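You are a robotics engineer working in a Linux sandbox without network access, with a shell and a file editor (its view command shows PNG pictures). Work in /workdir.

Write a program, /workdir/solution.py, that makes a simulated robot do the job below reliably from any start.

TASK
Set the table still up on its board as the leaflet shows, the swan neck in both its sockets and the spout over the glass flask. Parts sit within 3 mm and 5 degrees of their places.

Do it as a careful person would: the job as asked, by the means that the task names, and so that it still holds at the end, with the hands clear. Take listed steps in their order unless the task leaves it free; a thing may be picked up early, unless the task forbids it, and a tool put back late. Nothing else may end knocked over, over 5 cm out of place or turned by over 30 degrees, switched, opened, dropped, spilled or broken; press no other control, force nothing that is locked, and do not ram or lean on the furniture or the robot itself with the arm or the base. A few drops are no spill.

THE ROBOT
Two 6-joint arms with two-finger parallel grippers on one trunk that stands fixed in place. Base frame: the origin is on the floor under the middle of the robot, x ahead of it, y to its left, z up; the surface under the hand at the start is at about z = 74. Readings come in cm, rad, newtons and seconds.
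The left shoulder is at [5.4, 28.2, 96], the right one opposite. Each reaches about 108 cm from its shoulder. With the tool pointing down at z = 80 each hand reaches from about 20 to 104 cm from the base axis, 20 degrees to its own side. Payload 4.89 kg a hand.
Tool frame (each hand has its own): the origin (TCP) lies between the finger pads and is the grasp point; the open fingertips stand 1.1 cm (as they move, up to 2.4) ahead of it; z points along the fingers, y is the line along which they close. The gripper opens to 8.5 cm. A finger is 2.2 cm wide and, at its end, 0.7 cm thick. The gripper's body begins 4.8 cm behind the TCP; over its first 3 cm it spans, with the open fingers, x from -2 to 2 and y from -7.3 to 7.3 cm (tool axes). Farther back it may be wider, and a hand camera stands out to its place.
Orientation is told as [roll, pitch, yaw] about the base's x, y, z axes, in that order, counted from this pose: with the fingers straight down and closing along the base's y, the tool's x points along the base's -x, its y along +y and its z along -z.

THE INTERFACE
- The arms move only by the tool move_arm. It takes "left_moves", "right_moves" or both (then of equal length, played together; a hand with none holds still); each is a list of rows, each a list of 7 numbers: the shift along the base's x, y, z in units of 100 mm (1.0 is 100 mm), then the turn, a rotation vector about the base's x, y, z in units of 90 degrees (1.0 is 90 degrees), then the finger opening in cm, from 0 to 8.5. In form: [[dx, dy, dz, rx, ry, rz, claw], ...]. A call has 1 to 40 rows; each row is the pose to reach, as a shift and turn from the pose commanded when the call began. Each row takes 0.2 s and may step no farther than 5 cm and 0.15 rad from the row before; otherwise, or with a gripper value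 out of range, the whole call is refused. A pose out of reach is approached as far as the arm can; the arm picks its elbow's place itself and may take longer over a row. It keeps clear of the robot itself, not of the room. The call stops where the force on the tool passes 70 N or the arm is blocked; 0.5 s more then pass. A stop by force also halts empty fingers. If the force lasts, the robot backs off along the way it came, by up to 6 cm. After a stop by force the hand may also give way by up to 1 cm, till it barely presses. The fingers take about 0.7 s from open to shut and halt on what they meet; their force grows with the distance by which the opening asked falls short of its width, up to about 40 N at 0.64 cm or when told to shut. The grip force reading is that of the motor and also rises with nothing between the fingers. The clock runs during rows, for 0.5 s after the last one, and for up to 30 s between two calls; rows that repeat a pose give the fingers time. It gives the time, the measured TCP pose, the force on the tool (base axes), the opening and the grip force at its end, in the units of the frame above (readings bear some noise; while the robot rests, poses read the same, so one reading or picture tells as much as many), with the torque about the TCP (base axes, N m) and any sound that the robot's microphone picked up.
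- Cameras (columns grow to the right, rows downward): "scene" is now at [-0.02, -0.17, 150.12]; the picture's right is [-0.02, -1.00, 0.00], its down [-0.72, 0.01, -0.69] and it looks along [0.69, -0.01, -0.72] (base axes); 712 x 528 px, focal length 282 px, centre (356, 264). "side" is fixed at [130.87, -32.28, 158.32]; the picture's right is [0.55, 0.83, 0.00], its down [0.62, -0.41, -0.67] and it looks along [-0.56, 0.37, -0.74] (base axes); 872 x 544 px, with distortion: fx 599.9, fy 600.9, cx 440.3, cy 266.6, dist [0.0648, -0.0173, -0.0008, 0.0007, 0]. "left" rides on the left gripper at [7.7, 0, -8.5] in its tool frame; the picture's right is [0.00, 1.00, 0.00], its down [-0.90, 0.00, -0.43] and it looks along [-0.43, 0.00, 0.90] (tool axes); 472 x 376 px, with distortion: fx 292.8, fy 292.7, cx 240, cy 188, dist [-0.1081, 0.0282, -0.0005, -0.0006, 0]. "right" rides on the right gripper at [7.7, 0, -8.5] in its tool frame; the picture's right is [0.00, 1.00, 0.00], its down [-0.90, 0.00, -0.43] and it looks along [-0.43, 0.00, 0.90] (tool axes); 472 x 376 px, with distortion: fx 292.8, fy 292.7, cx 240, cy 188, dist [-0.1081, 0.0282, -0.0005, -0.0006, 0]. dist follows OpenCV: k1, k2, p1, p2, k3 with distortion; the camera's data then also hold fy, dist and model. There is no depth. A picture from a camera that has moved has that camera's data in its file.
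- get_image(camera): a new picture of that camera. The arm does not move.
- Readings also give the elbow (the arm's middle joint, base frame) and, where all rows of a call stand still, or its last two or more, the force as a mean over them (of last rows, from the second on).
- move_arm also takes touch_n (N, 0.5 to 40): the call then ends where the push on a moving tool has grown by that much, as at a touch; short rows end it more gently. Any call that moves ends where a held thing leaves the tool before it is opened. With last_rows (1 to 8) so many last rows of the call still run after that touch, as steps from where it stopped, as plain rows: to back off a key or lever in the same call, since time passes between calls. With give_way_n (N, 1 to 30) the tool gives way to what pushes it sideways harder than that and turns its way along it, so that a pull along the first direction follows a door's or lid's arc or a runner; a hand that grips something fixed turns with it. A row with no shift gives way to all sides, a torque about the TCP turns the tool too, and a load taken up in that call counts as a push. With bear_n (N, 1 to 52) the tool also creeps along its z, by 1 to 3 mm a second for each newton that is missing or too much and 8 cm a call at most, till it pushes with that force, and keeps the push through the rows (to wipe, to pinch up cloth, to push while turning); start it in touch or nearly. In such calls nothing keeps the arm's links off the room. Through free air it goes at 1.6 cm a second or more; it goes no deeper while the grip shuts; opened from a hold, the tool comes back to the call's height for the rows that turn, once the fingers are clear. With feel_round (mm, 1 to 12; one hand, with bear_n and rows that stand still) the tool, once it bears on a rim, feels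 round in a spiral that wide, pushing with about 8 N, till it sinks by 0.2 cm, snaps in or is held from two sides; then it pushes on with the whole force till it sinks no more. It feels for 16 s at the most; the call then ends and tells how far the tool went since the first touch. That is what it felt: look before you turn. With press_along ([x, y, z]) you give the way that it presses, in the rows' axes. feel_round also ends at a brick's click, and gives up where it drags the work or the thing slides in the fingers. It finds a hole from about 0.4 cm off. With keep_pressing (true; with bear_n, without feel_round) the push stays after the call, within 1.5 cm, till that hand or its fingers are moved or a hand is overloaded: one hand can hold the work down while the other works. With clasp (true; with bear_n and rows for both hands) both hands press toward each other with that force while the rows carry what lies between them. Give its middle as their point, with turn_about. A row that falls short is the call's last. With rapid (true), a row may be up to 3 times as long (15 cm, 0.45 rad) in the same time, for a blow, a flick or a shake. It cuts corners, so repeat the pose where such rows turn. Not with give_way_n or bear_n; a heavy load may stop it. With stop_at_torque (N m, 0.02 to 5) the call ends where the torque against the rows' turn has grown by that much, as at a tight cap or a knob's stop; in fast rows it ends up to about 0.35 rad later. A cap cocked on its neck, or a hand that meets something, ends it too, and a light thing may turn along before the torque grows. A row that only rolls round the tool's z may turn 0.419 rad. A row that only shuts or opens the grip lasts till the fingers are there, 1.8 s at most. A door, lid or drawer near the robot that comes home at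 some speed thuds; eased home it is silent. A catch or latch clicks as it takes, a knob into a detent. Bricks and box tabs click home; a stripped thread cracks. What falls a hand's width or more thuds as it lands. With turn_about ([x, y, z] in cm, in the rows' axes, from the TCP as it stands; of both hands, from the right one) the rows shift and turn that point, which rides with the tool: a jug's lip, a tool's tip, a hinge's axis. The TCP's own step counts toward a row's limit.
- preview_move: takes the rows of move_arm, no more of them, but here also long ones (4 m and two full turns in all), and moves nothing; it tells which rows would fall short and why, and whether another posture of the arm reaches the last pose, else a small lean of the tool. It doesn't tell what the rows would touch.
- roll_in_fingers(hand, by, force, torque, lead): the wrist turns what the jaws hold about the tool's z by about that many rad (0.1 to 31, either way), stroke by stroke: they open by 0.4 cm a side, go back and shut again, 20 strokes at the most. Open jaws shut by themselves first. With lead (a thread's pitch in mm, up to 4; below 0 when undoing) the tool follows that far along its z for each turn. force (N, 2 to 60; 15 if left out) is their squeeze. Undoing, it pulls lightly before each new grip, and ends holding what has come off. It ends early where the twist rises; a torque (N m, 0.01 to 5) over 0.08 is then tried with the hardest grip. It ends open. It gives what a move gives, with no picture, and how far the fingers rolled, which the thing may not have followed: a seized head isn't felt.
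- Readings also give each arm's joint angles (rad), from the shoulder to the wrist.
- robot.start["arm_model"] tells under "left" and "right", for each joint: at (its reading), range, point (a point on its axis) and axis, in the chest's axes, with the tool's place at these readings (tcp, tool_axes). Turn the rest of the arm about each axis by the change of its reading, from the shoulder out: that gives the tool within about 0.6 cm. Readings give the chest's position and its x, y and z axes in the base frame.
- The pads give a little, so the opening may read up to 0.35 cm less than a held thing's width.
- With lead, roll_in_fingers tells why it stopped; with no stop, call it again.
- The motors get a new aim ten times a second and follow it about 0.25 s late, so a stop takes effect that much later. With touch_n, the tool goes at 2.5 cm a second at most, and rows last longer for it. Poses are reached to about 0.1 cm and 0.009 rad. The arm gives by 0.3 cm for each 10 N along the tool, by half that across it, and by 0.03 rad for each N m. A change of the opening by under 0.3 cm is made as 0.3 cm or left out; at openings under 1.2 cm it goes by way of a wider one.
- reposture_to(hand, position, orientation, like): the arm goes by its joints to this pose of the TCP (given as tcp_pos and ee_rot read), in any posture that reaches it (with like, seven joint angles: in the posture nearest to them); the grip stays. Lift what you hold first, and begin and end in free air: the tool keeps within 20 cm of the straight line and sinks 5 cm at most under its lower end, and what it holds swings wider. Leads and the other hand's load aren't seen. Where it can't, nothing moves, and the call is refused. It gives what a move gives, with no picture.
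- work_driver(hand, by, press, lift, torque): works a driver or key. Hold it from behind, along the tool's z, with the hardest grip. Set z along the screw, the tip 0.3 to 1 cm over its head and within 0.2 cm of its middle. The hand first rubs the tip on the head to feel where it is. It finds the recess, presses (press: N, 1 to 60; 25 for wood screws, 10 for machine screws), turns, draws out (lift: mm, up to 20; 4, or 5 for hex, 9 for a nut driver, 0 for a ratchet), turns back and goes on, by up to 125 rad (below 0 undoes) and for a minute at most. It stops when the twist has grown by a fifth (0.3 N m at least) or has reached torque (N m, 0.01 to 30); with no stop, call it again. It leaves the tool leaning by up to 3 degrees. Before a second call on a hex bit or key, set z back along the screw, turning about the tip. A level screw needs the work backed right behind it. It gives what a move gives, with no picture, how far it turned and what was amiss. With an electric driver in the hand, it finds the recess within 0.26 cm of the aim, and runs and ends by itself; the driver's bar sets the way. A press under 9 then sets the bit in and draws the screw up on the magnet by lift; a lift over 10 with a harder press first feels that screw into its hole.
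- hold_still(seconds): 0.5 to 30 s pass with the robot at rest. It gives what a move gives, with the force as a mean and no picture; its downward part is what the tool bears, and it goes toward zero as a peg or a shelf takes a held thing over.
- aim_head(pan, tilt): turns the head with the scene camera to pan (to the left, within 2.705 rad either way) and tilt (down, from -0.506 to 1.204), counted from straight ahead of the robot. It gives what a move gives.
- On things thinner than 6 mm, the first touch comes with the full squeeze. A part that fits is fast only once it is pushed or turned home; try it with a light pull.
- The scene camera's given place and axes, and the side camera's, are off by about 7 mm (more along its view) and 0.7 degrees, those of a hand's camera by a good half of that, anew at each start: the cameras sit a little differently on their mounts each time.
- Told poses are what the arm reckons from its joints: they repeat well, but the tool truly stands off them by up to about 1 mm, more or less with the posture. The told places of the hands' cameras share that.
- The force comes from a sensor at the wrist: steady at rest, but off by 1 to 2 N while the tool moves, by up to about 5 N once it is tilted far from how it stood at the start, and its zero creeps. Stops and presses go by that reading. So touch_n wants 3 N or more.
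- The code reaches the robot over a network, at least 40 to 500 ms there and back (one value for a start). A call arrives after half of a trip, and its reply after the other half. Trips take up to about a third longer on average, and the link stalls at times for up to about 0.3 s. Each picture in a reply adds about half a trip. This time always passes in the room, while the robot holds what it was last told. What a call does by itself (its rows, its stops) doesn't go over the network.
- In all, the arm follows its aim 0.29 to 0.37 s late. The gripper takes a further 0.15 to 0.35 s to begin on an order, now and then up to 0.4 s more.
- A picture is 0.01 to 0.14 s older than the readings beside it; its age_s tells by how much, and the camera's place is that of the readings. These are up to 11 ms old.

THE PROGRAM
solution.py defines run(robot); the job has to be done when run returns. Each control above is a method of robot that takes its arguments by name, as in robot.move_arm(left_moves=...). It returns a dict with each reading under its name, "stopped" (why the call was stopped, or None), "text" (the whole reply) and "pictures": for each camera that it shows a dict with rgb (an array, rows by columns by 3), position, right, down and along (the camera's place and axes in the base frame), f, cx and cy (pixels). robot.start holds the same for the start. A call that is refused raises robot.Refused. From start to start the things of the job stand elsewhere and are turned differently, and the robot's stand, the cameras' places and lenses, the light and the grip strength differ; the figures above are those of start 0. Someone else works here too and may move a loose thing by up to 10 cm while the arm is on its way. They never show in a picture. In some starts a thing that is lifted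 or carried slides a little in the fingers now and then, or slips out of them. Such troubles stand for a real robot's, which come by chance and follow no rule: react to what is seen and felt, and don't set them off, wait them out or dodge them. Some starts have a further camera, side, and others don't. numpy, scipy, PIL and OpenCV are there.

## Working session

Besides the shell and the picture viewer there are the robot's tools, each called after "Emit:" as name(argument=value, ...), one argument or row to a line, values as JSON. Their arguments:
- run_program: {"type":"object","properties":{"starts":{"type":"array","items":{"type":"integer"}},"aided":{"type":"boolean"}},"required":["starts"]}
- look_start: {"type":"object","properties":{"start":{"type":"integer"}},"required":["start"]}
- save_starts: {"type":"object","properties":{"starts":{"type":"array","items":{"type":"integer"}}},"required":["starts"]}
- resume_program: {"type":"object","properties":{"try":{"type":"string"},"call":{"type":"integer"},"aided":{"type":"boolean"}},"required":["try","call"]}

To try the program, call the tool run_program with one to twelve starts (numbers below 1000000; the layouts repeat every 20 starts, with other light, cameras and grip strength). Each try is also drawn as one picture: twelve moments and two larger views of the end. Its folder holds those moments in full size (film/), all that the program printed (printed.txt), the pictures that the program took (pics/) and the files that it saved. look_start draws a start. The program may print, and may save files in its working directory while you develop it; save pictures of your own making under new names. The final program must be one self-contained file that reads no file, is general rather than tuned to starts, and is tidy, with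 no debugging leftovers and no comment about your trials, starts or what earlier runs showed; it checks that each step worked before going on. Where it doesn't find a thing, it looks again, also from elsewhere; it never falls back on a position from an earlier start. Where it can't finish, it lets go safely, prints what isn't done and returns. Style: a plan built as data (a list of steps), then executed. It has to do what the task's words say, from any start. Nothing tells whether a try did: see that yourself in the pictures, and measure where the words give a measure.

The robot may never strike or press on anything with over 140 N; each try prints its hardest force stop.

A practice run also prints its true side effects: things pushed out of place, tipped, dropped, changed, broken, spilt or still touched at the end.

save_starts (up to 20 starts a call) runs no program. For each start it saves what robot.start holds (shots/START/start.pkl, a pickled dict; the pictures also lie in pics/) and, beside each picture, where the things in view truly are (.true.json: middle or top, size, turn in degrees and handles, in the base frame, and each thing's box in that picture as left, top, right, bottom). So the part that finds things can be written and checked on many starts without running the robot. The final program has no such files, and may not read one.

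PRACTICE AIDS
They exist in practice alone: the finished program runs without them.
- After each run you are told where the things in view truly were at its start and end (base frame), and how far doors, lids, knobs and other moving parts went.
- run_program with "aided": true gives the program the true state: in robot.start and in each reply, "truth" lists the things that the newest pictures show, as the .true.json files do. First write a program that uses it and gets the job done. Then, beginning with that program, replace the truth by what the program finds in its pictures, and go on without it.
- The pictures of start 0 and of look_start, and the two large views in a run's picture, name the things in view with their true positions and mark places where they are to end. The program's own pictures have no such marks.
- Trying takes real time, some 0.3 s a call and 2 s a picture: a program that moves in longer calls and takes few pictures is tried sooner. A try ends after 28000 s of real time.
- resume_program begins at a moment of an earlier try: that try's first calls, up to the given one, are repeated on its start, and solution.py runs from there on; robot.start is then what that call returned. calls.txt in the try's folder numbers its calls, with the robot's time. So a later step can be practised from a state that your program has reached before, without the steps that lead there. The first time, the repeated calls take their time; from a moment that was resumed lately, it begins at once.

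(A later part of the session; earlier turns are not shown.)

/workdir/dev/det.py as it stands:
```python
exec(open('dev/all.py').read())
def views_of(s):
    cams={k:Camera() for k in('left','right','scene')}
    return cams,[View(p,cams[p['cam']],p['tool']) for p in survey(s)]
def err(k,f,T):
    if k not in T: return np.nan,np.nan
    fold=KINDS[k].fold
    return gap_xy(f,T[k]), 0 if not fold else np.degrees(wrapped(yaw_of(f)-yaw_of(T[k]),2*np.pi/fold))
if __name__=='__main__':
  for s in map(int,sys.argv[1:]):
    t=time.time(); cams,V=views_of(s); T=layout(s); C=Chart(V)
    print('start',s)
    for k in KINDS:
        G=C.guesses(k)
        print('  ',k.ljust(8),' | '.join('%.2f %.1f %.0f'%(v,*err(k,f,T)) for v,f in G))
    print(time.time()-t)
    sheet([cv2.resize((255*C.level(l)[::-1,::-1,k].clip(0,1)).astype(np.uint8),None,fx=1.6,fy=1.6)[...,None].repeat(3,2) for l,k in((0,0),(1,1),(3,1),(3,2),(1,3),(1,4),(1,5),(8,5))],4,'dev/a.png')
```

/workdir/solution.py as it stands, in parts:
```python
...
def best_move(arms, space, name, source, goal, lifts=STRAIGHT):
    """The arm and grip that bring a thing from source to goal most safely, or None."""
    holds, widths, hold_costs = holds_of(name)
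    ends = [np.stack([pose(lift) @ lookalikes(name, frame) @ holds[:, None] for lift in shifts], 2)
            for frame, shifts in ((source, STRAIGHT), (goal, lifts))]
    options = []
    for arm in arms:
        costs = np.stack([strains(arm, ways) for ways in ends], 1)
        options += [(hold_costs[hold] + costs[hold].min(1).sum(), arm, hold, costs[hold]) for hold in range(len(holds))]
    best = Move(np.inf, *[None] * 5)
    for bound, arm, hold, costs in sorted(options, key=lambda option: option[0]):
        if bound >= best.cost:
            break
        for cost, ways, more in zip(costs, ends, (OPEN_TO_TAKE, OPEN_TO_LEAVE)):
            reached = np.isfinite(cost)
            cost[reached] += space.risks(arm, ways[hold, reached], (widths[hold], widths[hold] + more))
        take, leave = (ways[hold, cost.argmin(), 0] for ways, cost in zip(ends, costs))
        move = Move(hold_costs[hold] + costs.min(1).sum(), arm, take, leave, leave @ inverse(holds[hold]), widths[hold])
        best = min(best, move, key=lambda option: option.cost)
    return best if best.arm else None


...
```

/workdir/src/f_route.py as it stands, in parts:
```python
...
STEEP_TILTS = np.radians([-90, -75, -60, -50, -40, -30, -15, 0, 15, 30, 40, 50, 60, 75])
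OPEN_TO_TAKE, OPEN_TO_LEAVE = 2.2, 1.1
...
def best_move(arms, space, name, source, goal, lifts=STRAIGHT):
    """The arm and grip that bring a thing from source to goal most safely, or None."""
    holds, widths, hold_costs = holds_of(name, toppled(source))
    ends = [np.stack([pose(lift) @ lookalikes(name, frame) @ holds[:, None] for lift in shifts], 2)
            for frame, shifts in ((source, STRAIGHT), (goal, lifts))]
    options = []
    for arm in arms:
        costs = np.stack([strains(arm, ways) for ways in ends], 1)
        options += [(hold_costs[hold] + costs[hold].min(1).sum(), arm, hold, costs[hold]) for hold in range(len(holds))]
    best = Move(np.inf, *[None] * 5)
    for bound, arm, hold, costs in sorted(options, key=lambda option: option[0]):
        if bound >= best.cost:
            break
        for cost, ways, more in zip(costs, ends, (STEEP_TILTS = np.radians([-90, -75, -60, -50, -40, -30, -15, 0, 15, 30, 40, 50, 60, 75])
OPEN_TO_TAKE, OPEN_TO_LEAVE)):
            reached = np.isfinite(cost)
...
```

```bash
cd /workdir && cat src/d_view.py src/d_wfind.py
```

```text
# ---------------------------------------------------------------- pictures

MID_TABLE = np.array(list(itertools.product(range(54, 86), range(-48, 49), [TABLE_Z])))


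def ramp(values, zero, one):
    return np.clip((values - zero) / (one - zero), 0, 1)


def sample(image, pixels):
    pixels = pixels.astype(np.float32)
    return cv2.remap(image, pixels[..., 0], pixels[..., 1], cv2.INTER_LINEAR, borderMode=cv2.BORDER_REPLICATE)


def finger_tip(opening):
    """How far the fingertips stand ahead of the TCP."""
    return np.sqrt(5.7 ** 2 - (opening / 2 - 0.6) ** 2) - 3.28


@lru_cache(maxsize=64)
def finger_bars(opening):
    """The fingers and their links as bars: each one's frame in the tool, its half sizes, its half width at its end."""
    tip, half = finger_tip(opening), opening / 2
    inner, outer = (half + 0.75, tip - 4.45), (half + 2.55, tip - 5.1)
    swing = np.arcsin((half - 0.6) / 5.7) - 0.58
    crank = (3.06 + 3.17 * np.cos(swing), -8.35 - 3.17 * np.sin(swing))
    links = [((half + 0.35, tip - 0.35), (half + 0.35, tip - 3.5), 0.35, 1.1, 1.1),
             ((half + 0.95, tip - 1.7), (half + 0.95, tip - 4.4), 0.35, 0.7, 0.7),
             (inner, outer, 0.4, 0.8, 0.8), (outer, crank, 0.5, 1.1, 1.3), (inner, (1.3, -7.75), 0.5, 1.3, 2.1)]
    bars = []
    for (start, end, thick, wide, flare), side in itertools.product(links, (-1, 1)):
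        (y, z), (run, rise) = np.add(start, end) / 2, np.subtract(end, start)
        frame = pose((0, side * y, z), (np.arctan2(rise, side * run), 0, 0))
        bars.append((frame, np.array([wide, np.hypot(run, rise) / 2 + 0.35, thick]), flare))
    return bars


class Camera:
    """What is known of a camera: its true pose in its told frame, and how the table's paint looks to it."""

    def __init__(self):
        self.mount = np.eye(4)
        self.certainty = np.diag(np.repeat([0.45, 0.008], 3) ** -2.0)
        self.paint = None


class View:
    """One picture with its camera, and the hand that carries it, if any."""

    def __init__(self, picture, camera, tool=None, opening=8.5):
        axes = np.stack([picture["right"], picture["down"], picture["along"]], 1)
        self.told = pose(picture["position"], Rotation.from_matrix(axes).as_rotvec())
        self.camera, self.tool, self.opening = camera, tool, opening
        self.focal = np.array([picture["f"], picture.get("fy", picture["f"])])
        self.centre = np.array([picture["cx"], picture["cy"]])
        self.lens = np.array(picture.get("dist", np.zeros(5)), float)
        self.rgb = np.asarray(picture["rgb"])[..., :3]
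        self.size = np.array(self.rgb.shape[1::-1])
        r, g, b = np.moveaxis(np.log(cv2.GaussianBlur(self.rgb.astype(np.float32), (0, 0), 0.6) + 25), 2, 0)
        self.tones = np.dstack([(r + 2 * g + b) / 4, (r - b) * 0.9, (g - (r + b) / 2) * 1.2])

    @property
    def frame(self):
        return self.told @ self.camera.mount

    @cached_property
    def stuffs(self):
        """For each pixel how much it looks like each stuff; the last layer is 0 where the hand hides the room."""
        small = cv2.resize(self.tones, None, fx=0.25, fy=0.25, interpolation=cv2.INTER_AREA)
        free = ~self.behind_fingers(self.points_at(np.indices(small.shape[1::-1]).T.reshape(-1, 2) * 4 + 1.5, 40))
        if self.camera.paint is None:
            pixels = self.project(MID_TABLE[~self.behind_fingers(MID_TABLE)])
            self.camera.paint = np.median(sample(self.tones, pixels[None, self.within(pixels)])[0], 0)
        tones, paint = small.reshape(-1, 3)[free], self.camera.paint
        for width in (0.08, 0.05):
            alike = tones[(np.abs(tones - paint) < np.array([8, 1, 0.5]) * width).all(1)]
            paint = np.median(alike, 0) if len(alike) > 500 else paint
        self.camera.paint = (self.camera.paint + paint) / 2
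        light, warm, green = np.moveaxis(self.tones - paint, 2, 0)
        wood = ramp(warm, 0.2, 0.35) * ramp(warm, 0.9, 0.7) * ramp(green, 0.05, 0) * ramp(light, -1.3, -0.9)
        glass = ramp(green, 0.04, 0.1) * ramp(warm, 0.16, 0.06)
        paper = ramp(green, -0.02, -0.05) * ramp(warm, 0.04, 0.1) * ramp(warm, 0.42, 0.3) * ramp(light, -0.9, -0.6)
        metal = np.maximum(ramp(warm, 0.15, 0.4) * (1 - 0.45 * wood), 0.7 * ramp(light, -1.1, -1.5))
        iron = ramp(light, -0.45, -0.8) * ramp(warm, 0.35, 0.2)
        table = ramp(warm, 0.25, 0.1) * ramp(light, -0.95, -0.55) * (1 - glass) * (1 - paper)
        free = cv2.resize(free.reshape(small.shape[:2]).astype(np.float32), tuple(self.size))
        return (np.dstack([table, metal, iron, wood, glass, paper, 1 + 0 * table]) * free[..., None]).astype(np.float32)

    def project(self, points):
        local = carry(inverse(self.frame), points)
        flat = np.clip(local[..., :2] / np.maximum(local[..., 2:], 0.1), -3, 3)
        x, y = flat[..., 0], flat[..., 1]
        k1, k2, p1, p2, k3 = self.lens
        rr = np.minimum(x * x + y * y, 2.0)
        gain = 1 + rr * (k1 + rr * (k2 + rr * k3))
        curved = np.stack([x * gain + 2 * p1 * x * y + p2 * (rr + 2 * x * x),
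                           y * gain + 2 * p2 * x * y + p1 * (rr + 2 * y * y)], -1)
        return curved * self.focal + self.centre

    def points_at(self, pixels, depth):
        flat = cv2.undistortPoints(((pixels - self.centre) / self.focal)[:, None], np.eye(3), self.lens)[:, 0]
        return carry(self.frame, depth * np.c_[flat, np.ones(len(flat))])

    def within(self, pixels, margin=0):
        return ((pixels >= margin) & (pixels <= self.size - 1 - margin)).all(-1)

    def behind_fingers(self, points):
        hidden = np.zeros(len(points), bool)
        if self.tool is not None:
            for frame, size, _ in finger_bars(round(self.opening, 1)):
                back = inverse(self.tool @ frame)
                near, far = ray_spans(carry(back, points), carry(back, self.frame[:3, 3]), -size - 0.08, size + 0.08)
                hidden |= far > near
        return hidden

    def shows(self, points, things):
        """Which points are hidden neither by the hand nor by the things."""
        eye = self.frame[:3, 3]
        seen = ~self.behind_fingers(points)
        for name, frame in things.items():
            back, shape = inverse(frame), SHAPES[name]
            local, local_eye = carry(back, points), carry(back, eye)
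            off_ray = np.linalg.norm(np.cross(shape.middle - local_eye, unit(local - local_eye)), axis=1)
            asked = seen & (off_ray < shape.radius)
            if asked.any():
                seen[asked] = ~shape.hides(local[asked], local_eye)
        return seen

    def edges(self, name, things, reach):
        """Pairs the visible edge points of one of the things with edges in the picture.

        Gives the points, their outward normals in the picture, how far out the picture's edge lies
        and how much to trust it; None where too little is in view.
        """
        shape, frame = SHAPES[name], things[name]
        middle = carry(frame, shape.middle)
        extent = shape.radius * self.focal[0] / np.linalg.norm(middle - self.frame[:3, 3])
        if not self.within(self.project(middle), -1.5 * extent):
            return None
        points, along, away, stuff = shape.edges(carry(inverse(frame), self.frame[:3, 3]))
        points, along, away = carry(frame, points), along @ frame[:3, :3].T, away @ frame[:3, :3].T
        pixels = self.project(points)
        keep = np.flatnonzero(self.within(pixels, 4))
        keep = keep[thinned(np.c_[pixels[keep], points[keep] @ self.frame[:3, 2] * 6], 2 + reach / 2)]
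        keep = keep[self.shows(points[keep] + 0.06 * away[keep], things)]
        if len(keep) < 12:
            return None
        points, pixels = points[keep], pixels[keep]
        normals = unit(self.project(points + 0.01 * along[keep]) - pixels)[:, ::-1] * [1, -1]
        normals[((self.project(points + 0.01 * away[keep]) - pixels) * normals).sum(1) < 0] *= -1
        return points, normals, *self.nearest_edges(pixels, normals, stuff[keep], reach)

    def nearest_edges(self, pixels, normals, stuff, reach):
        span = int(np.ceil(reach * 1.5)) + 1
        steps = np.arange(-span - 0.5, span + 0.75, 0.5)
        lines = pixels[:, None] + steps[:, None] * normals[:, None]
        sideways = normals[:, None, ::-1] * [1, -1]
        tones = sum(sample(self.tones, lines + side * sideways) for side in (-1.3, 0, 1.3)) / 3
        strength = np.linalg.norm(tones[:, 2:] - tones[:, :-2], axis=-1)
        before, here, after, steps = strength[:, :-2], strength[:, 1:-1], strength[:, 2:], steps[2:-2]
        own = sample(self.stuffs, lines)[np.arange(len(lines)), :, stuff]
        fading = np.where(stuff[:, None] == UNSEEN, 0, own[:, :-4] - own[:, 4:])
        sense = ramp(fading, -0.35, -0.1)
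        merit = np.sqrt(here) * ((here > before) & (here >= after)) * np.exp(-0.5 * (steps / reach) ** 2)
        merit *= (0.15 + sense) * (1 + np.clip(fading, 0, 0.5))
        best = np.arange(len(pixels)), merit.argmax(1)
        bend = np.minimum(before[best] - 2 * here[best] + after[best], -1e-6)
        offsets = steps[best[1]] + np.clip(0.25 * (before[best] - after[best]) / bend, -0.5, 0.5)
        return offsets, ramp(here[best], 0.015, 0.085) * (merit[best] > 0) * (0.2 + 0.8 * sense[best])


# ---------------------------------------------------------------- finding and measuring

CELL = 0.5
LEVEL = 1.5
WIDE, CLOSE = (9, 7, 5, 4, 3, 3, 2, 1.5), (5, 4, 3, 2, 1.5, 1.5)

# How a thing may differ from its guess: spreads of three shifts and three turns in the anchor's frame.
Leeway = namedtuple("Leeway", "anchor spreads")


def standing(name, frame, shift=2.0, turn=0.3, height=0.02, lean=0.0):
    turn = 0.0 if KINDS[name].fold == 0 and lean_of(frame) < 0.3 else turn
    return Leeway(pose(frame[:3, 3]), np.array([shift, shift, height, lean, lean, turn]))


def twist_rows(frame, points, gradients):
    """How the pixel offsets change as the points are shifted and turned in the given frame."""
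    return np.c_[gradients @ frame[:3, :3], np.cross(points - frame[:3, 3], gradients) @ frame[:3, :3]]


def fit(views, things, leeways, reaches=WIDE, learn=False):
    """Lays the edges of the things with a leeway on those in the views. Gives their poses.

    With learn, the cameras' mounts are corrected along with them.
    """
    cameras = list({id(view.camera): view.camera for view in views}.values()) if learn else []
    slots = {key: slice(6 * index, 6 * index + 6) for index, key in enumerate([*leeways, *cameras])}
    scales = np.concatenate([leeway.spreads for leeway in leeways.values()] + [np.ones(6)] * len(cameras))
    prior = block_diag(np.eye(6 * len(leeways)), *[camera.certainty for camera in cameras])
    state, placed, mounts = np.zeros(len(scales)), dict(things), [camera.mount for camera in cameras]
    for reach in reaches:
        normal, pull = prior.copy(), -prior @ state
        for view, name in itertools.product(views, leeways):
            if not (paired := view.edges(name, placed, reach)):
                continue
            points, normals, offsets, trust = paired
            pixels = view.project(points)
            weights = 0.2 * trust / (1 + (2 * offsets / reach) ** 2) ** 2
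            gradients = np.stack([((view.project(points + 1e-3 * axis) - pixels) * normals).sum(1) * 1e3
                                  for axis in np.eye(3)], 1)
            rows = np.zeros((len(points), len(state)))
            rows[:, slots[name]] = twist_rows(placed[name] @ inverse(things[name]) @ leeways[name].anchor,
                                              points, gradients)
            if learn:
                rows[:, slots[view.camera]] = -twist_rows(view.frame, points, gradients)
            rows *= scales
            normal += rows.T @ (rows * weights[:, None])
            pull += rows.T @ (weights * offsets)
        state += np.linalg.solve(normal, pull)
        moves = {key: pose(*np.split((state * scales)[slot], 2)) for key, slot in slots.items()}
        for name, (anchor, _) in leeways.items():
            placed[name] = anchor @ moves[name] @ inverse(anchor) @ things[name]
        for camera, mount in zip(cameras, mounts):
            camera.mount = mount @ moves[camera]
    for camera in cameras:
        doubt = np.linalg.inv(normal)[slots[camera], slots[camera]]
        camera.certainty = np.linalg.inv(doubt + np.diag(np.repeat([0.01, 0.0003], 3) ** 2))
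    return {name: placed[name] for name in leeways}


class Match(namedtuple("Match", "frame edges crown inside outside points")):
    """How well views bear out a thing at a pose: its edges, those of its upper part, its colour, its surroundings."""

    @property
    def score(self):
        return self.edges * ramp(self.inside, -0.3, 0.7) * ramp(self.outside, 0.2, 0.9)

    @property
    def evidence(self):
        return (self.edges - 0.4) * self.points


def agreement(offsets, trust):
    return np.sqrt(trust) * np.exp(-0.5 * (offsets / 0.9) ** 2)


def match(views, things, name):
    shape, frame = SHAPES[name], things[name]
    index = shape.sparse[shape.stuff[shape.sparse] != UNSEEN]
    index = index[::1 + len(index) // 300]
    skin, outward = carry(frame, (shape.points + 0.1 * shape.normals)[index]), shape.normals[index] @ frame[:3, :3].T
    edges, crown, inside, outside = ([np.zeros(0)] for _ in range(4))
    for view in views:
        if not (paired := view.edges(name, things, 1.5)):
            continue
        points, normals, offsets, trust = paired
        edges.append(agreement(offsets, trust))
        crown.append(edges[-1][points[:, 2] > 0.6 * skin[:, 2].max() + 0.4 * skin[:, 2].min()])
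        seen = view.within(view.project(skin)) & ((outward * unit(view.frame[:3, 3] - skin)).sum(1) > 0.35)
        seen[seen] = view.shows(skin[seen], things)
        columns, rows = np.round(view.project(skin[seen])).astype(int).T
        inside.append(view.stuffs[rows, columns, shape.stuff[index[seen]]])
        beyond = view.project(points) + 2.5 * normals
        beyond = beyond[view.shows(view.points_at(beyond, 100), things)]
        if len(beyond):
            outside.append(1 - sample(view.stuffs, beyond[None])[0, :, shape.stuff[0]])
    edges, crown, inside, outside = map(np.concatenate, (edges, crown, inside, outside))
    return Match(frame, edges.sum() / (len(edges) + 5), crown.sum() / (len(crown) + 3), inside.sum() / (len(inside) + 2),
                 (outside.sum() + 2) / (len(outside) + 2), len(edges))


def best_views(views, point, most):
    """The views that show a point from nearest, with the hand out of the way."""
    ring = point + 3 * np.array([[1, 0, 0], [-1, 0, 0], [0, 1, 0], [0, -1, 0], [0, 0, 1]])
    merits = [(view.within(view.project(ring)) & ~view.behind_fingers(ring)).mean() ** 2
              / np.linalg.norm(view.frame[:3, 3] - point) for view in views]
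    return [views[index] for index in np.argsort(merits)[::-1][:most] if merits[index] > 0]


class Chart:
    """What the views show above each spot of the table, level by level."""

    def __init__(self, views, low=(25, -75), high=(130, 75), on_wood=False):
        self.views, self.on_wood, self.levels = views, on_wood, {}
        self.spots = np.stack(np.meshgrid(*[np.arange(a, b, CELL) for a, b in zip(low, high)], [TABLE_Z],
                                          indexing="ij"), -1)[:, :, 0]

    def level(self, index):
        if index not in self.levels:
            total = np.zeros((*self.spots.shape[:2], UNSEEN + 1), np.float32)
            for view in self.views:
                pixels = view.project(self.spots + UP * index * LEVEL)
                total += sample(view.stuffs, pixels) * view.within(pixels)[..., None]
            self.levels[index] = np.moveaxis(total / (total[..., -1:] + 0.15), 2, 0).copy()
        return self.levels[index]

    def table(self):
        """The table top's lowest and highest x and y."""
        labels, _ = ndimage.label(ndimage.binary_opening(self.level(0)[TABLE] > 0.5, iterations=3))
        top = labels == 1 + np.bincount(labels.ravel(), minlength=2)[1:].argmax()
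        ends = []
        for mask, marks in ((top.T, self.spots[:, 0, 0]), (top, self.spots[0, :, 1])):
            runs = np.array([marks[row][[0, -1]] for row in mask if row.sum() > 40] or [marks[[0, -1]]])
            ends.append((np.percentile(runs[:, 0], 35), np.percentile(runs[:, 1], 65)))
        return np.array(ends).T

    def votes(self, name, stance):
        """For each spot, how much it looks as if the thing stood there with bare table round it."""
        shape = SHAPES[name]
        points, stuff = carry(stance, shape.points[shape.sparse]), shape.stuff[shape.sparse]
        half = int(np.abs(points[:, :2]).max() / CELL) + 7
        cells = np.round(points[:, :2] / CELL).astype(int) + half
        levels = np.round(points[:, 2] / LEVEL).astype(int)
        voting = (stuff != UNSEEN) & ((shape.normals[shape.sparse] @ stance[2, :3]) > -0.5)
        weights = shape.weights * voting / (shape.weights @ voting)
        inside = 0
        for level, kind in set(zip(levels[voting], stuff[voting])):
            kernel, chosen = np.zeros((2 * half + 1,) * 2, np.float32), (levels == level) & (stuff == kind)
            np.add.at(kernel, tuple(cells[chosen].T), weights[chosen])
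            inside = inside + cv2.filter2D(self.level(level)[kind], -1, kernel, borderType=cv2.BORDER_CONSTANT)
        if TABLE in stuff:
            return inside
        bare = np.ones((2 * half + 1,) * 2, bool)
        bare[tuple(cells[voting].T)] = False
        distance = ndimage.distance_transform_edt(ndimage.binary_opening(bare, iterations=2, border_value=1)) * CELL
        ring = ((distance > 0.6) & (distance < 2.2)).astype(np.float32)
        ground = np.minimum(self.level(0)[TABLE] + self.level(1)[WOOD] * self.on_wood, 1)
        around = cv2.filter2D(ground, -1, ring / ring.sum(), borderType=cv2.BORDER_CONSTANT)
        return inside * (0.15 + around)

    def guesses(self, name, stance=np.eye(4), turns=None):
        """Spots where a thing may stand in the given way, best first, each as its likeliest poses."""
        if turns is None:
            fold = KINDS[name].fold if lean_of(stance) < 0.3 else 1
            turns = np.radians(np.arange(0, 360 / fold, 5 if SHAPES[name].radius > 9 else 10) if fold else [0])
        stances = [spun(turn) @ stance for turn in turns]
        votes = np.stack([self.votes(name, turned) for turned in stances])
        best = votes.max(0)
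        peaks = np.argwhere((best == ndimage.maximum_filter(best, 9)) & (best > max(0.5 * best.max(), 0.08)))
        for row, column in peaks[np.argsort(-best[tuple(peaks.T)])]:
            window = np.s_[max(row - 2, 0):row + 3, max(column - 2, 0):column + 3]
            near, spots = votes[:, window[0], window[1]].reshape(len(turns), -1), self.spots[window].reshape(-1, 3)
            tops = near.max(1)
            ways = np.flatnonzero((tops == ndimage.maximum_filter(tops, 5, mode="wrap")) & (tops > 0.85 * tops.max()))
            yield [pose(spots[near[way].argmax()]) @ stances[way] for way in ways[np.argsort(-tops[ways])][:5]]


def settled(views, things, name, guesses, reaches=WIDE, **spreads):
    """The best match of a thing, fitted from each of the guesses."""
    views, matches = best_views(views, carry(guesses[0], SHAPES[name].middle), 4), []
    for guess in guesses:
        placed = {**things, name: guess}
        placed.update(fit(views, placed, {name: standing(name, guess, **spreads)}, reaches))
        matches.append(match(views, placed, name))
    return max(matches, key=lambda found: found.evidence)


def lookalikes(name, frame):
    """The poses in which a thing looks the same."""
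    steps = KINDS[name].fold or 24
    return np.array([frame @ spun(2 * np.pi * step / steps) for step in range(steps)])


def skin_of(things, fine=False):
    skins = [carry(frame, SHAPES[name].points[SHAPES[name].fine if fine else SHAPES[name].sparse])
             for name, frame in things.items()]
    return np.concatenate([np.zeros((0, 3)), *skins])


def top_of(name, frame):
    return skin_of({name: frame})[:, 2].max()


def apart(name, first, second):
    """How far any point of a thing lies apart in two poses."""
    return np.linalg.norm(skin_of({name: first}) - skin_of({name: second}), axis=1).max()


def without(things, *names):
    return {name: frame for name, frame in things.items() if name not in names}


def overlaps(name, frame, things):
    """Whether a thing at this pose would share its footprint with one of the things."""
    others = skin_of(things)
    gaps, _ = cKDTree(others[others[:, 2] > TABLE_Z + 0.1, :2]).query(skin_of({name: frame})[:, :2])
    return (gaps < 0.5).mean() > 0.2


def identify(chart, things, names, least=0.22):
    """Finds the named things upright on the spots that the known things leave free; surest first."""
    options = []
    for name in names:
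        spots = (poses for poses in itertools.islice(chart.guesses(name), 25) if not overlaps(name, poses[0], things))
        options += [(name, settled(chart.views, things, name, poses)) for poses in itertools.islice(spots, 5)]
    found = {}
    for name, option in sorted(options, key=lambda pair: -pair[1].score):
        if name not in found and option.score > least and not overlaps(name, option.frame, {**things, **found}):
            found[name] = option.frame
    return found


@lru_cache
def stances_of(name):
    """The likeliest poses in which a part can rest on a flat top at the origin."""
    shape, stances = SHAPES[name], [np.eye(4)]
    middle = shape.points[shape.fine].mean(0)
    planes = ConvexHull(shape.points[shape.sparse] - middle).equations
    feet = -planes[:, :3] * planes[:, 3:]
    stable = planes[(feet @ planes[:, :3].T + planes[:, 3]).max(1) < 0.02]
    for *down, depth in stable[np.argsort(-stable[:, 3])]:
        ups = np.array([stance[2, :3] for stance in stances])
        if down[2] < 0.7 and (lookalikes(name, np.eye(4))[:, :3, :3] @ down @ ups.T).min() > -np.cos(0.5):
            turn = pose(turn=Rotation.align_vectors([-UP], [down])[0].as_rotvec())
            stances.append(pose(-depth * UP) @ turn @ pose(-middle))
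    return stances[:5]


def beyond_board(board, points):
    """How far points lie outside the board's outline."""
    return (np.abs(carry(inverse(board), points)[..., :2]) - (14.5, 6.5)).max(-1)


def identify_fallen(chart, things, name, seat):
    """Finds a part in any pose on the table, the board or its seat, by edges that other things don't account for."""
    views, solid = chart.views, cKDTree(skin_of(without(things, "board"), fine=True))
    known = [cKDTree(np.concatenate([np.zeros((1, 2))] + [view.project(paired[0]) for other in things
                                                          if (paired := view.edges(other, things, 0.5))]))
             for view in views]

    def possible(frame, give):
        skin = skin_of({name: frame})
        floor = TABLE_Z + BOARD_TOP * (beyond_board(things["board"], skin) < -give)
        return (solid.query(skin)[0] < 0.3).mean() < 0.12 and (skin[:, 2] - floor).min() > -0.6

    def evidence(frame):
        total = 0
        for view, tree in zip(views, known):
            if paired := view.edges(name, {**things, name: frame}, 1.5):
                total += (agreement(*paired[2:]) - 0.3)[tree.query(view.project(paired[0]))[0] > 2].sum()
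        return total

    askew = [raised(seat, 0.8) @ pose(turn=0.3 * spun(way)[:3, 0]) for way in np.radians(range(0, 360, 60))]
    guesses = [[frame] for frame in askew if best_views(views, seat[:3, 3], 1)]
    for stance, height in itertools.product(stances_of(name), (0, BOARD_TOP)):
        spots = (poses[:3] for poses in chart.guesses(name, raised(stance, height)) if possible(poses[0], 2)
                 and not (height and beyond_board(things["board"], carry(poses[0], SHAPES[name].middle)) > 1.5))
        guesses += itertools.islice(spots, 4)
    options = [settled(views, things, name, poses, (13, 11, *WIDE), height=0.5, lean=0.15) for poses in guesses]
    merits = [evidence(option.frame) * ramp(option.score, 0, 0.3) * possible(option.frame, 0.5) for option in options]
    if max(merits, default=0) < 40:
        return {}
    frame = options[np.argmax(merits)].frame
    if lean_of(frame) < 0.14 and frame[2, 3] < TABLE_Z + 0.9 and beyond_board(things["board"], skin_of({name: frame})).min() > 0:
        frame = settled(views, things, name, [set_upright(frame, TABLE_Z)]).frame
    return {name: frame}


def identify_neck(chart, things):
    """Finds the pipe rest, and the neck if it stands on it."""
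    found = identify(chart, things, ["rest"])
    if found:
        turned = [found["rest"] @ spun(turn) for turn in (0, np.pi)]
        neck = settled(chart.views, things, "neck", [raised(rest, NECK_ON_REST) for rest in turned])
        if neck.score > 0.3:
            rest = min(turned, key=lambda frame: np.linalg.norm(turn_between(frame, neck.frame)))
            found = {"rest": rest, "neck": neck.frame}
    return found


def recognise(views, parts):
    """Finds the things on the table, and corrects the cameras' mounts by them."""
    found = identify(Chart(views), {}, ["board", "boiler", "trivet"], least=0.1)
    if not found:
        return found
    found = fit(views, found, {name: standing(name, frame) for name, frame in found.items()}, learn=True)
    chart = Chart(views)
    for guess, *_ in itertools.islice(chart.guesses("leaflet", turns=np.radians(np.arange(-135, -45, 3))), 1):
        found.update(fit(views, {"leaflet": guess}, {"leaflet": standing("leaflet", guess)}, (14, 12, 9, 7, 5, 3)))
    found.update(identify_neck(chart, found))
    found.update(identify(chart, found, [name for name in parts if name not in (*found, "neck")]))
    leeways = {name: standing(name, frame, 0.5, 0.05) for name, frame in without(found, "leaflet").items()}
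    near = [view for view in views if view.tool is not None]
    for camera in {view.camera for view in near}:
        camera.certainty = Camera().certainty
        fit([view for view in near if view.camera is camera], found, leeways, CLOSE, learn=True)
    return {**found, **fit(near, found, leeways, CLOSE[2:])}
```

```bash
cd /workdir && cat src/e_arm.py; cat dev/hooks.py dev/drop.py dev/mk.sh; cat /tmp/t8.py; cat dev/stray.py
```

```text
# ---------------------------------------------------------------- arms

DOWNWARD = np.diag([-1.0, 1.0, -1.0, 1.0])
MOST_ROWS = 40
Posture = namedtuple("Posture", "stretch slack roll outward links")


class Trouble(Exception):
    """Something did not go as planned."""


def tool_pose(place, yaw=0.0, tilt=0.0):
    """The tool pointing down, tilted ahead (away from its camera) and then turned."""
    return pose(place, UP * yaw) @ pose(turn=(0, -tilt, 0)) @ DOWNWARD


def line(start, end, step=3.5, turn=0.11, spin=0.0, eased=True):
    """Poses on the way from start to end; spin tells which way round the vertical to go."""
    rest = turn_between(start, spun(-spin) @ end)
    shift = end[:3, 3] - start[:3, 3]
    size = max(np.linalg.norm(shift) / step, (abs(spin) + np.linalg.norm(rest)) / turn)
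    rows = max(1, int(np.ceil(size)))
    speeds = np.r_[0.3, 0.65, np.ones(rows - 1), 0.65, 0.3] if eased and rows > 1 else np.ones(rows)
    way = []
    for share in np.cumsum(speeds) / speeds.sum():
        tool = spun(share * spin) @ pose(turn=share * rest) @ start
        tool[:3, 3] = start[:3, 3] + share * shift
        way.append(tool)
    return way


class Arm:
    """One arm: what it can reach, what it last read, and the calls that move it."""

    def __init__(self, robot, hand):
        self.robot, self.hand, self.reading = robot, hand, robot.start
        model = robot.start["arm_model"][hand]
        point, axis = np.array(model["point"]), np.array(model["axis"])
        self.foot = point[0] + robot.start["chest position"]
        self.side = np.sign(point[0, 1])
        self.offset = (point[5] - point[0]) @ axis[1]
        self.upper, self.fore = (np.linalg.norm(np.cross(point[b] - point[a], axis[1])) for a, b in ((1, 3), (3, 4)))
        self.wrist = abs((point[6] - point[5]) @ axis[5])
        self.flange = abs((point[5] - model["tcp"]) @ axis[6])
        self.limits = np.array(model["range"])[[1, 3, 4, 6]]
        self.aim, self.claw, self.gripped = self.tool, 8.5, None

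    @property
    def tool(self):
        turn = Rotation.from_euler("xyz", self.reading[f"{self.hand}_ee_rot"]).as_rotvec()
        return pose(self.reading[f"{self.hand}_tcp_pos"], turn) @ DOWNWARD

    @property
    def opening(self):
        return self.reading[f"{self.hand}_grip_width"]

    @property
    def lost_hold(self):
        return self.gripped is not None and (self.opening < self.gripped - 0.6
                                             or "left the tool" in (self.reading["stopped"] or ""))

    def posture(self, tools):
        """For tool poses: cm left to full stretch, rad left to a joint's limit, and where the links lie."""
        ahead, along = -tools[..., :3, 0], tools[..., :3, 2]
        hub = tools[..., :3, 3] - self.flange * along - self.foot
        span = np.maximum(np.hypot(hub[..., 0], hub[..., 1]), abs(self.offset) + 1)
        heading = np.arctan2(hub[..., 1], hub[..., 0]) - np.arcsin(self.offset / span)
        outward = np.stack([np.cos(heading), np.sin(heading), 0 * heading], -1)
        normal = np.cross(UP, outward)
        crank = unit(np.cross(along, normal))
        knuckle = hub - self.wrist * crank
        far, high = (knuckle * outward).sum(-1), knuckle[..., 2]
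        length = np.hypot(far, high)
        bend = np.arccos(np.clip((length ** 2 - self.upper ** 2 - self.fore ** 2) / (2 * self.upper * self.fore), -1, 1))
        lift = np.arctan2(far, high) - np.arctan2(self.fore * np.sin(bend), self.upper + self.fore * np.cos(bend))
        pitch = lift + bend + np.arctan2(crank[..., 2], (crank * outward).sum(-1))
        roll = np.arctan2((np.cross(ahead, crank) * along).sum(-1), (ahead * crank).sum(-1))
        joints = np.stack([lift, bend, pitch, roll], -1)
        slack = np.minimum(joints - self.limits[:, 0], self.limits[:, 1] - joints).min(-1)
        slack = np.minimum(slack, 0.8 - np.abs((along * normal).sum(-1)))
        elbow = self.upper * (np.sin(lift)[..., None] * outward + np.cos(lift)[..., None] * UP)
        forearm_end = knuckle - self.offset * normal
        links = [knuckle, (knuckle + forearm_end) / 2] + [forearm_end + share * (elbow - forearm_end)
                                                          for share in (0, 0.2, 0.4, 0.6)]
        return Posture(self.upper + self.fore - length, slack, roll, outward, np.stack(links, -2) + self.foot)

    def drawn_in(self, tools, spare=0.9):
        """The same poses, those out of reach drawn toward the shoulder."""
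        tools = np.array(tools)
        for _ in range(4):
            posture = self.posture(tools)
            tools[..., :3, 3] -= posture.outward * np.maximum(spare - posture.stretch, 0)[..., None]
        return tools

    def spin_between(self, start, end):
        """The turn about the vertical from start to end that the last joint can follow."""
        posture = self.posture(np.array([start, end]))
        headings = np.arctan2(posture.outward[:, 1], posture.outward[:, 0])
        rough = np.diff(posture.roll + headings)[0]
        twist = Rotation.from_rotvec(turn_between(start, end)).as_quat()
        return rough + wrapped(2 * np.arctan2(twist[2], twist[3]) - rough)

    def follow(self, way, claw=None, **options):
        """Plays the poses. Tells whether the tool got to the last one without a stop."""
        self.claw = self.claw if claw is None else float(np.clip(claw, 0, 8.5))
        for first in range(0, len(way), MOST_ROWS):
            batch = way[first:first + MOST_ROWS]
            rows = [[*((tool[:3, 3] - self.aim[:3, 3]) / 10).tolist(),
                     *(turn_between(self.aim, tool) / (np.pi / 2)).tolist(), self.claw] for tool in batch]
            self.reading = self.robot.move_arm(**{f"{self.hand}_moves": rows}, **options)
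            arrived = (not self.reading["stopped"] and np.linalg.norm((self.tool - batch[-1])[:3, 3]) < 0.6
                       and np.linalg.norm(turn_between(batch[-1], self.tool)) < 0.04)
            self.aim = between(batch[-1], self.tool, 0.3 if arrived and "bear_n" not in options else 1)
            if self.lost_hold:
                raise Trouble("it slipped out of the fingers")
            if not arrived:
                return False
        return True

    def go(self, tool, claw=None, step=3.5, **options):
        return self.follow(line(self.aim, tool, step, spin=self.spin_between(self.aim, tool)), claw, **options)

    def swing(self, tool, claw=None):
        """Goes through free air to a pose, or as near to it as the arm reaches."""
        self.follow(self.drawn_in(line(self.aim, tool, 4.5, 0.13, self.spin_between(self.aim, tool)), 2), claw)

    def rise_to(self, height, step=2.0):
        if height > self.aim[2, 3] + 0.3:
            self.follow(self.drawn_in(line(self.aim, raised(self.aim, height - self.aim[2, 3]), step)))

    def rest(self):
        self.reading = self.robot.hold_still(seconds=0.5)

    def set_claw(self, opening):
        self.follow([self.aim], opening)
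        self.rest()


# ---- dev hooks
import pickle as _pk, sys as _sys, time as _time, traceback as _tb
_FULL=dict(burner='spirit burner',sieve='brass sieve',trivet='iron trivet',boiler='copper boiler',column='copper column',dome='onion dome',flask='glass flask',cooler='copper cooler',neck='swan neck pipe',rest='pipe rest',board='still board',leaflet='leaflet')
_LOG=[];_T={};_J=[];_OUT=open('log.txt','w')
def _p(*a): print(*a,file=_OUT,flush=True)
def _r(a,n=2): return np.round(a,n).tolist()
def _stack(): return '/'.join(f.name for f in _tb.extract_stack() if f.name in Job.__dict__ and f.name not in('look','do','work'))
def tool_of(o,h): return pose(o[h+'_tcp_pos'],Rotation.from_euler('xyz',o[h+'_ee_rot']).as_rotvec())@DOWNWARD
def _true(o,tool):
    t=[t for t in o.get('truth') or [] if len(_J)>1 and t['name']==_FULL.get(_J[1])]
    if not t: return ''
    t=t[0]; return 'TRUE %s y%d t%d z%s'%(t['centre'],t['yaw'],t['tilt'],t['foot_top_z'][0])+(' inhand %s'%_r(carry(inverse(tool),t['centre']),1) if tool is not None and _J[0].load is not None else '')
def _err(k,f):
    t=_T.get(_FULL[k])
    if not t: return ''
    y=np.radians(t['yaw']); c=np.array([*t['centre'][:2],t['foot_top_z'][0]])
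    if k=='cooler': c[:2]-=1.72*np.array([np.cos(y),np.sin(y)])
    fold=KINDS[k].fold
    return '%s err %s %s'%(k,_r(f[:3,3]-c),'%.1f'%np.degrees(wrapped(yaw_of(f)-y,2*np.pi/fold)) if fold else '')
class _Robot:
    def __init__(s,r): s.r=r; s.start=r.start; s.Refused=r.Refused; s.n=0; s.t=0
    def __getattr__(s,k):
        def f(**kw):
            o=getattr(s.r,k)(**kw); s.n+=1; j=_J[0]; s.t=o.get('time',s.t)
            if k=='get_image':
                h=kw['camera']; p=dict(o['pictures'][h]); a=[a for a in j.arms if a.hand==h]
                for t in o.get('truth') or []: _T[t['name']]=t
                p.update(tag=_stack(),cam=h,truth=o.get('truth'),tool=a[0].tool if a else None,w=a[0].opening if a else 8.5,call=s.n,part=_J[1] if len(_J)>1 else None,
                  things=dict(j.things),held=j.load.held if j.load else None,mount=j.cameras[h].mount,paint=j.cameras[h].paint,certainty=j.cameras[h].certainty,table=j.table); _LOG.append(p)
                _p(s.n,'  look',len(_LOG)-1,p['tag'],_true(o,a[0].tool if a else None))
            else:
                h=[q[:-6] for q in kw if q.endswith('_moves')]; h=h[0] if h else s.__dict__.get('h','left'); s.h=h
                _p(s.n,' ',k[:4],h[0],len(kw.get(h+'_moves',[])),_stack(),'t',o['time'],o[h+'_tcp_pos'],'F',o[h+'_wrist_force'],'M',o[h+'_torque'],'w',o[h+'_grip_width'],o[h+'_grip_force'],(o['stopped'] or '').replace('the force on the tool changed by as much as was asked; the commanded pose now lies on the row','touch')[:160],_true(o,tool_of(o,h)) if j.load is not None else '',*[f'{q}={o[q]}' for q in o if 'sound' in q or 'hear' in q])
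                for t in o.get('truth') or []: _T[t['name']]=t
                for l in o['text'].split('\n'):
                    if any(w in l for w in('sound','thud','heard','click','microphone')) and 'truth' not in l: _p('     TEXT',l[:300])
            return o
        return f
def _wrap(name,after):
    old=getattr(Job,name)
    def new(self,*a,**k):
        if name=='do': _J[1:]=[a[0].part]; _p('==',a[0].part)
        try: o=old(self,*a,**k)
        except Trouble as e:
            if not hasattr(e,'told'): e.told=1; _p('   TROUBLE',e)
            raise
        after(self,o,*a); return o
    setattr(Job,name,new)
_init=Job.__init__
def _i(self,r): _J[:]=[self]; _init(self,r)
Job.__init__=_i
_SUM=[]
def _lower(j,o,tool): a=j.load.arm; h=(a.tool-tool)[2,3]; _p('   lower high %.2f'%h,'xy',_r((a.tool-tool)[:2,3]),'turn',_r(turn_between(tool,a.tool),3)); _SUM.append('%s%.2f'%(j.load.name[:3],h))
_wrap('lower',_lower)
_wrap('do',lambda *a:None); _wrap('tidy_up',lambda *a:None)
_wrap('approach',lambda j,o,step:_p('   move',o[0].arm.hand,'cost %.1f'%o[0].cost,'tilt %.0f'%np.degrees(np.arcsin(-o[0].take[2,0])),'w',o[0].width,o[1]))
_wrap('refind',lambda j,o,name,view,*a:_p('   refind 0',_err(name,j.things[name]),_r(match([view],j.things,name)[1:])))
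_wrap('line_up',lambda j,o,step:_p('   line_up',_err(step.part,j.load.frame),*[_err(k,j.things[k]) for k in step.on]))
_wrap('show',lambda j,o:_p('   NOTE show',_err(j.load.name,j.load.frame)))
_wrap('search',lambda j,o,name:(_p('   NOTE search',_err(name,j.things[name]),'lean %.0f'%np.degrees(lean_of(j.things[name])),name in j.done),_EV.append('search '+name[:3]+('=done' if name in j.done else ''))))
_EV=[]
_fs=Load.follow_slide
def _fs2(self,view):
    h=self.held; o=_fs(self,view)
    if o: _p('   NOTE slid',_r((self.held-h)[:3,3]),_r(np.degrees(turn_between(h,self.held)),1)); _EV.append('slid '+self.name[:3])
    return o
Load.follow_slide=_fs2
def _final(r):
    for t in r.r.get_image(camera='scene').get('truth') or []: _T[t['name']]=t
    if 'still board' not in _T: return
    b=_T['still board']; B=pose([*b['centre'][:2],74],UP*np.radians(b['yaw'])); out=[]
    for st in PLAN:
        t=_T.get(_FULL[st.part]); y=np.radians(t['yaw']); c=np.array([*t['centre'][:2],t['foot_top_z'][0]])
        if st.part=='cooler': c[:2]-=1.72*np.array([np.cos(y),np.sin(y)])
        d=carry(inverse(B),c)-st.seat; fold=KINDS[st.part].fold
        a=np.degrees(wrapped(y-yaw_of(B),2*np.pi/fold)) if fold else 0
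        out.append('%s %.2f'%(st.part[:3],np.linalg.norm(d))+(' y%.0f'%a if abs(a)>1.5 else '')+(' t%d'%t['tilt'] if t['tilt'] else '')); _p('FINAL',st.part,_r(d),a,t['tilt'])
    print('final',', '.join(out))
_run=run
def run(robot):
    r=_Robot(robot)
    try: _run(r)
    except Trouble: pass
    finally:
        _pk.dump(_LOG,open('shots.pkl','wb')); _p(' '.join(_SUM)); print('highs',*[q for q in _SUM if abs(float(q[3:]))>.2],'|',', '.join(_EV)); _final(r)

import random as _rnd
_DROPS=list(PARTS); _fo=Arm.follow; _RANGE=(.1,1.); _SKIP=True
def _follow(self,way,claw=None,**o):
    j=_J[0]
    if j.load and j.load.arm is self and j.load.name in _DROPS and _stack().endswith('hover/travel') and len(way)>8:
        name=j.load.name; _DROPS.remove(name); k=min(int(len(way)*_rnd.uniform(*_RANGE)),len(way)-1,34); w=way[:k+5]+[way[-1]]*max(0,k+5-len(way))
        rows=[[*((t[:3,3]-self.aim[:3,3])/10).tolist(),*(turn_between(self.aim,t)/(np.pi/2)).tolist(),0. if i<k else float(min(self.opening+2.5,8.5))] for i,t in enumerate(w)]
        self.reading=self.robot.move_arm(**{self.hand+'_moves':rows}); self.aim=w[-1]; self.robot.hold_still(seconds=2)
        self.reading=self.robot.move_arm(**{self.hand+'_moves':[[0,0,0,0,0,0,0.]]}); self.robot.get_image(camera='scene'); t=_T[_FULL[name]]
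        print('DROP',name,'%d/%d h%.0f'%(k,len(way),(way[min(k+1,len(way)-1)]@j.load.held)[2,3]-74),'-> tilt',t['tilt'],'z',t['foot_top_z'][0],'board',_r(carry(inverse(j.things['board']),t['centre'])[:2],0),'call',self.robot.n)
        self.reading['stopped']='left the tool'
        raise Trouble('dropped')
    return _fo(self,way,claw,**o)
Arm.follow=_follow
MOST_SETBACKS=14
cd /workdir; cat src/[a-g]_*.py "$@" > solution.py; python -c "import solution" ; rm -f log.txt
exec(open('dev/det.py').read().split("if __name__")[0])
class R: pass
rng=np.random.default_rng(1)
for k in sys.argv[1:]:
  for st in stances_of(k)[1:3]:
    out=[]; t=time.time()
    for s in (21,24,26,29,31,33):
        T=layout(s); r=R(); r.start=pickle.load(open(f'shots/{s%20}/start.pkl','rb')); arms=[Arm(r,h) for h in HANDS]
        cams,V=views_of(s); O=Chart(V[:1]).table(); J=R(); J.things=T
        src=T[k][:3,3].copy(); src[2]=74
        for q in PLAN:
            if q.part==k: break
            T[q.part]=T['board']@pose(q.seat)
        if k=='neck': src=np.array([O[0,0]+18,-12,74])
        T[k]=pose(src,UP*rng.uniform(0,7))@st
        m,fin=next_move(arms,O,T,k,T['board']@pose(q.seat),Job.lifts(J,q))
        out.append('none' if m is None else '%s%s %.0f>%.0f c%.0f'%('' if fin else '>',m.arm.hand[0],*[np.degrees(np.arctan2(-f[2,0],-f[2,2])) for f in (m.take,m.leave)],m.cost))
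    print(k,round(np.degrees(lean_of(st))),'%.0fs'%(time.time()-t),' | '.join(out),flush=True)
exec(open('/workdir/dev/ov.py').read().split("if __name__")[0])
def rounds(run):
    S=shots(run); seen=set(); i=0
    while i<len(S):
        if S[i]['tag'].endswith('look_round'):
            P=S[i:i+3]; i+=3; t=[t for p in P for t in p['truth'] if t['name']==FULL[p['part']]]
            key=(P[0]['part'],str(t[0]['centre']) if t else '')
            if key not in seen and P[0]['held'] is None: seen.add(key); yield i-3,P,(t[0] if t else None)
        else: i+=1
def report(name,o,t): return 's%.2f e%.2f n%d d%.1f lean%.0f z%.1f'%(o.score,o.edges,o.points,np.linalg.norm((carry(o.frame,SHAPES[name].middle)-t['centre'])[:2]),np.degrees(lean_of(o.frame)),skin_of({name:o.frame})[:,2].min())
if __name__=='__main__' and sys.argv[0].endswith('stray.py'):
  for run in sys.argv[1:]:
    for i,P,t in rounds(run):
        name=P[0]['part']; T=without(P[0]['things'],name); V=[view_of(p) for p in P]; t0=time.time()
        if t is None: continue
        spot=np.mean([p['tool'][:2,3] for p in P],0); O=identify_fallen(Chart(V,spot-25,spot+25,True),T,name)
        print(run,i,name,'tilt',t['tilt'],t['foot_top_z'][0],'%.0fs'%(time.time()-t0),' | '.join('%.0f '%e+report(name,o,t) for e,o in O[:3]),flush=True)
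```

```bash
cd /workdir && python - <<'E'
p='src/f_route.py'; s=open(p).read()
s=s.replace("""(STEEP_TILTS = np.radians([-90, -75, -60, -50, -40, -30, -15, 0, 15, 30, 40, 50, 60, 75])
OPEN_TO_TAKE, OPEN_TO_LEAVE)):""","(OPEN_TO_TAKE, OPEN_TO_LEAVE)):")
open(p,'w').write(s)
E
sh dev/mk.sh; cp -r src /tmp/src_bak_1; (timeout 550 python /tmp/t8.py burner sieve column dome > /tmp/o1.txt 2>&1 & timeout 550 python /tmp/t8.py flask boiler neck cooler > /tmp/o2.txt 2>&1; wait); cat /tmp/o1.txt /tmp/o2.txt
```

```text
burner 90 133s >r 50>-40 c6 | >l -75>15 c3 | >l -60>30 c4 | >l -75>15 c3 | >l 40>-50 c8 | >r -60>30 c4
sieve 122 21s none | none | none | none | none | none
sieve 77 48s >l -47>30 c2 | >l -58>15 c1 | >l -47>30 c2 | >r 47>-30 c2 | >l -62>15 c1 | >r -62>15 c1
column 90 23s >l -60>30 c2 | >l -75>15 c1 | >l -40>50 c5 | >r -50>40 c3 | >l -60>30 c2 | >l 15>-75 c12
dome 129 16s none | >l -79>50 c10 | none | none | none | >r -79>50 c9
dome 63 14s >r 48>-15 c1 | >l -63>-0 c0 | >r 48>-15 c1 | >r -63>-0 c1 | >r 48>-15 c1 | >r -63>-0 c0
flask 90 385s none | >r -50>40 c5 | >l -50>40 c6 | >r -60>30 c4 | >r 30>-60 c9 | >r -60>30 c3
boiler 118 13s >l 43>-75 c12 | >l -78>40 c3 | >l -79>40 c3 | >r -58>60 c6 | >l 43>-75 c11 | >l -79>40 c5
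boiler 65 10s >l -49>15 c1 | >l -35>30 c2 | >r 44>-15 c1 | >l -65>-0 c0 | >r 59>-0 c0 | >l -50>15 c1
neck 96 1s l -21>75 c18 | none | none | none | >r 21>-75 c19 | none
neck 96 1s none | none | l -21>75 c18 | none | none | none
cooler 90 24s >l 50>-40 c3 | >r -60>30 c3 | >r 50>-40 c3 | >r 50>-40 c4 | >r -60>30 c3 | none
cooler 90 26s >l 50>-40 c4 | >r 50>-40 c4 | >r 50>-40 c4 | >l 50>-40 c4 | >r -40>50 c5 | none
```

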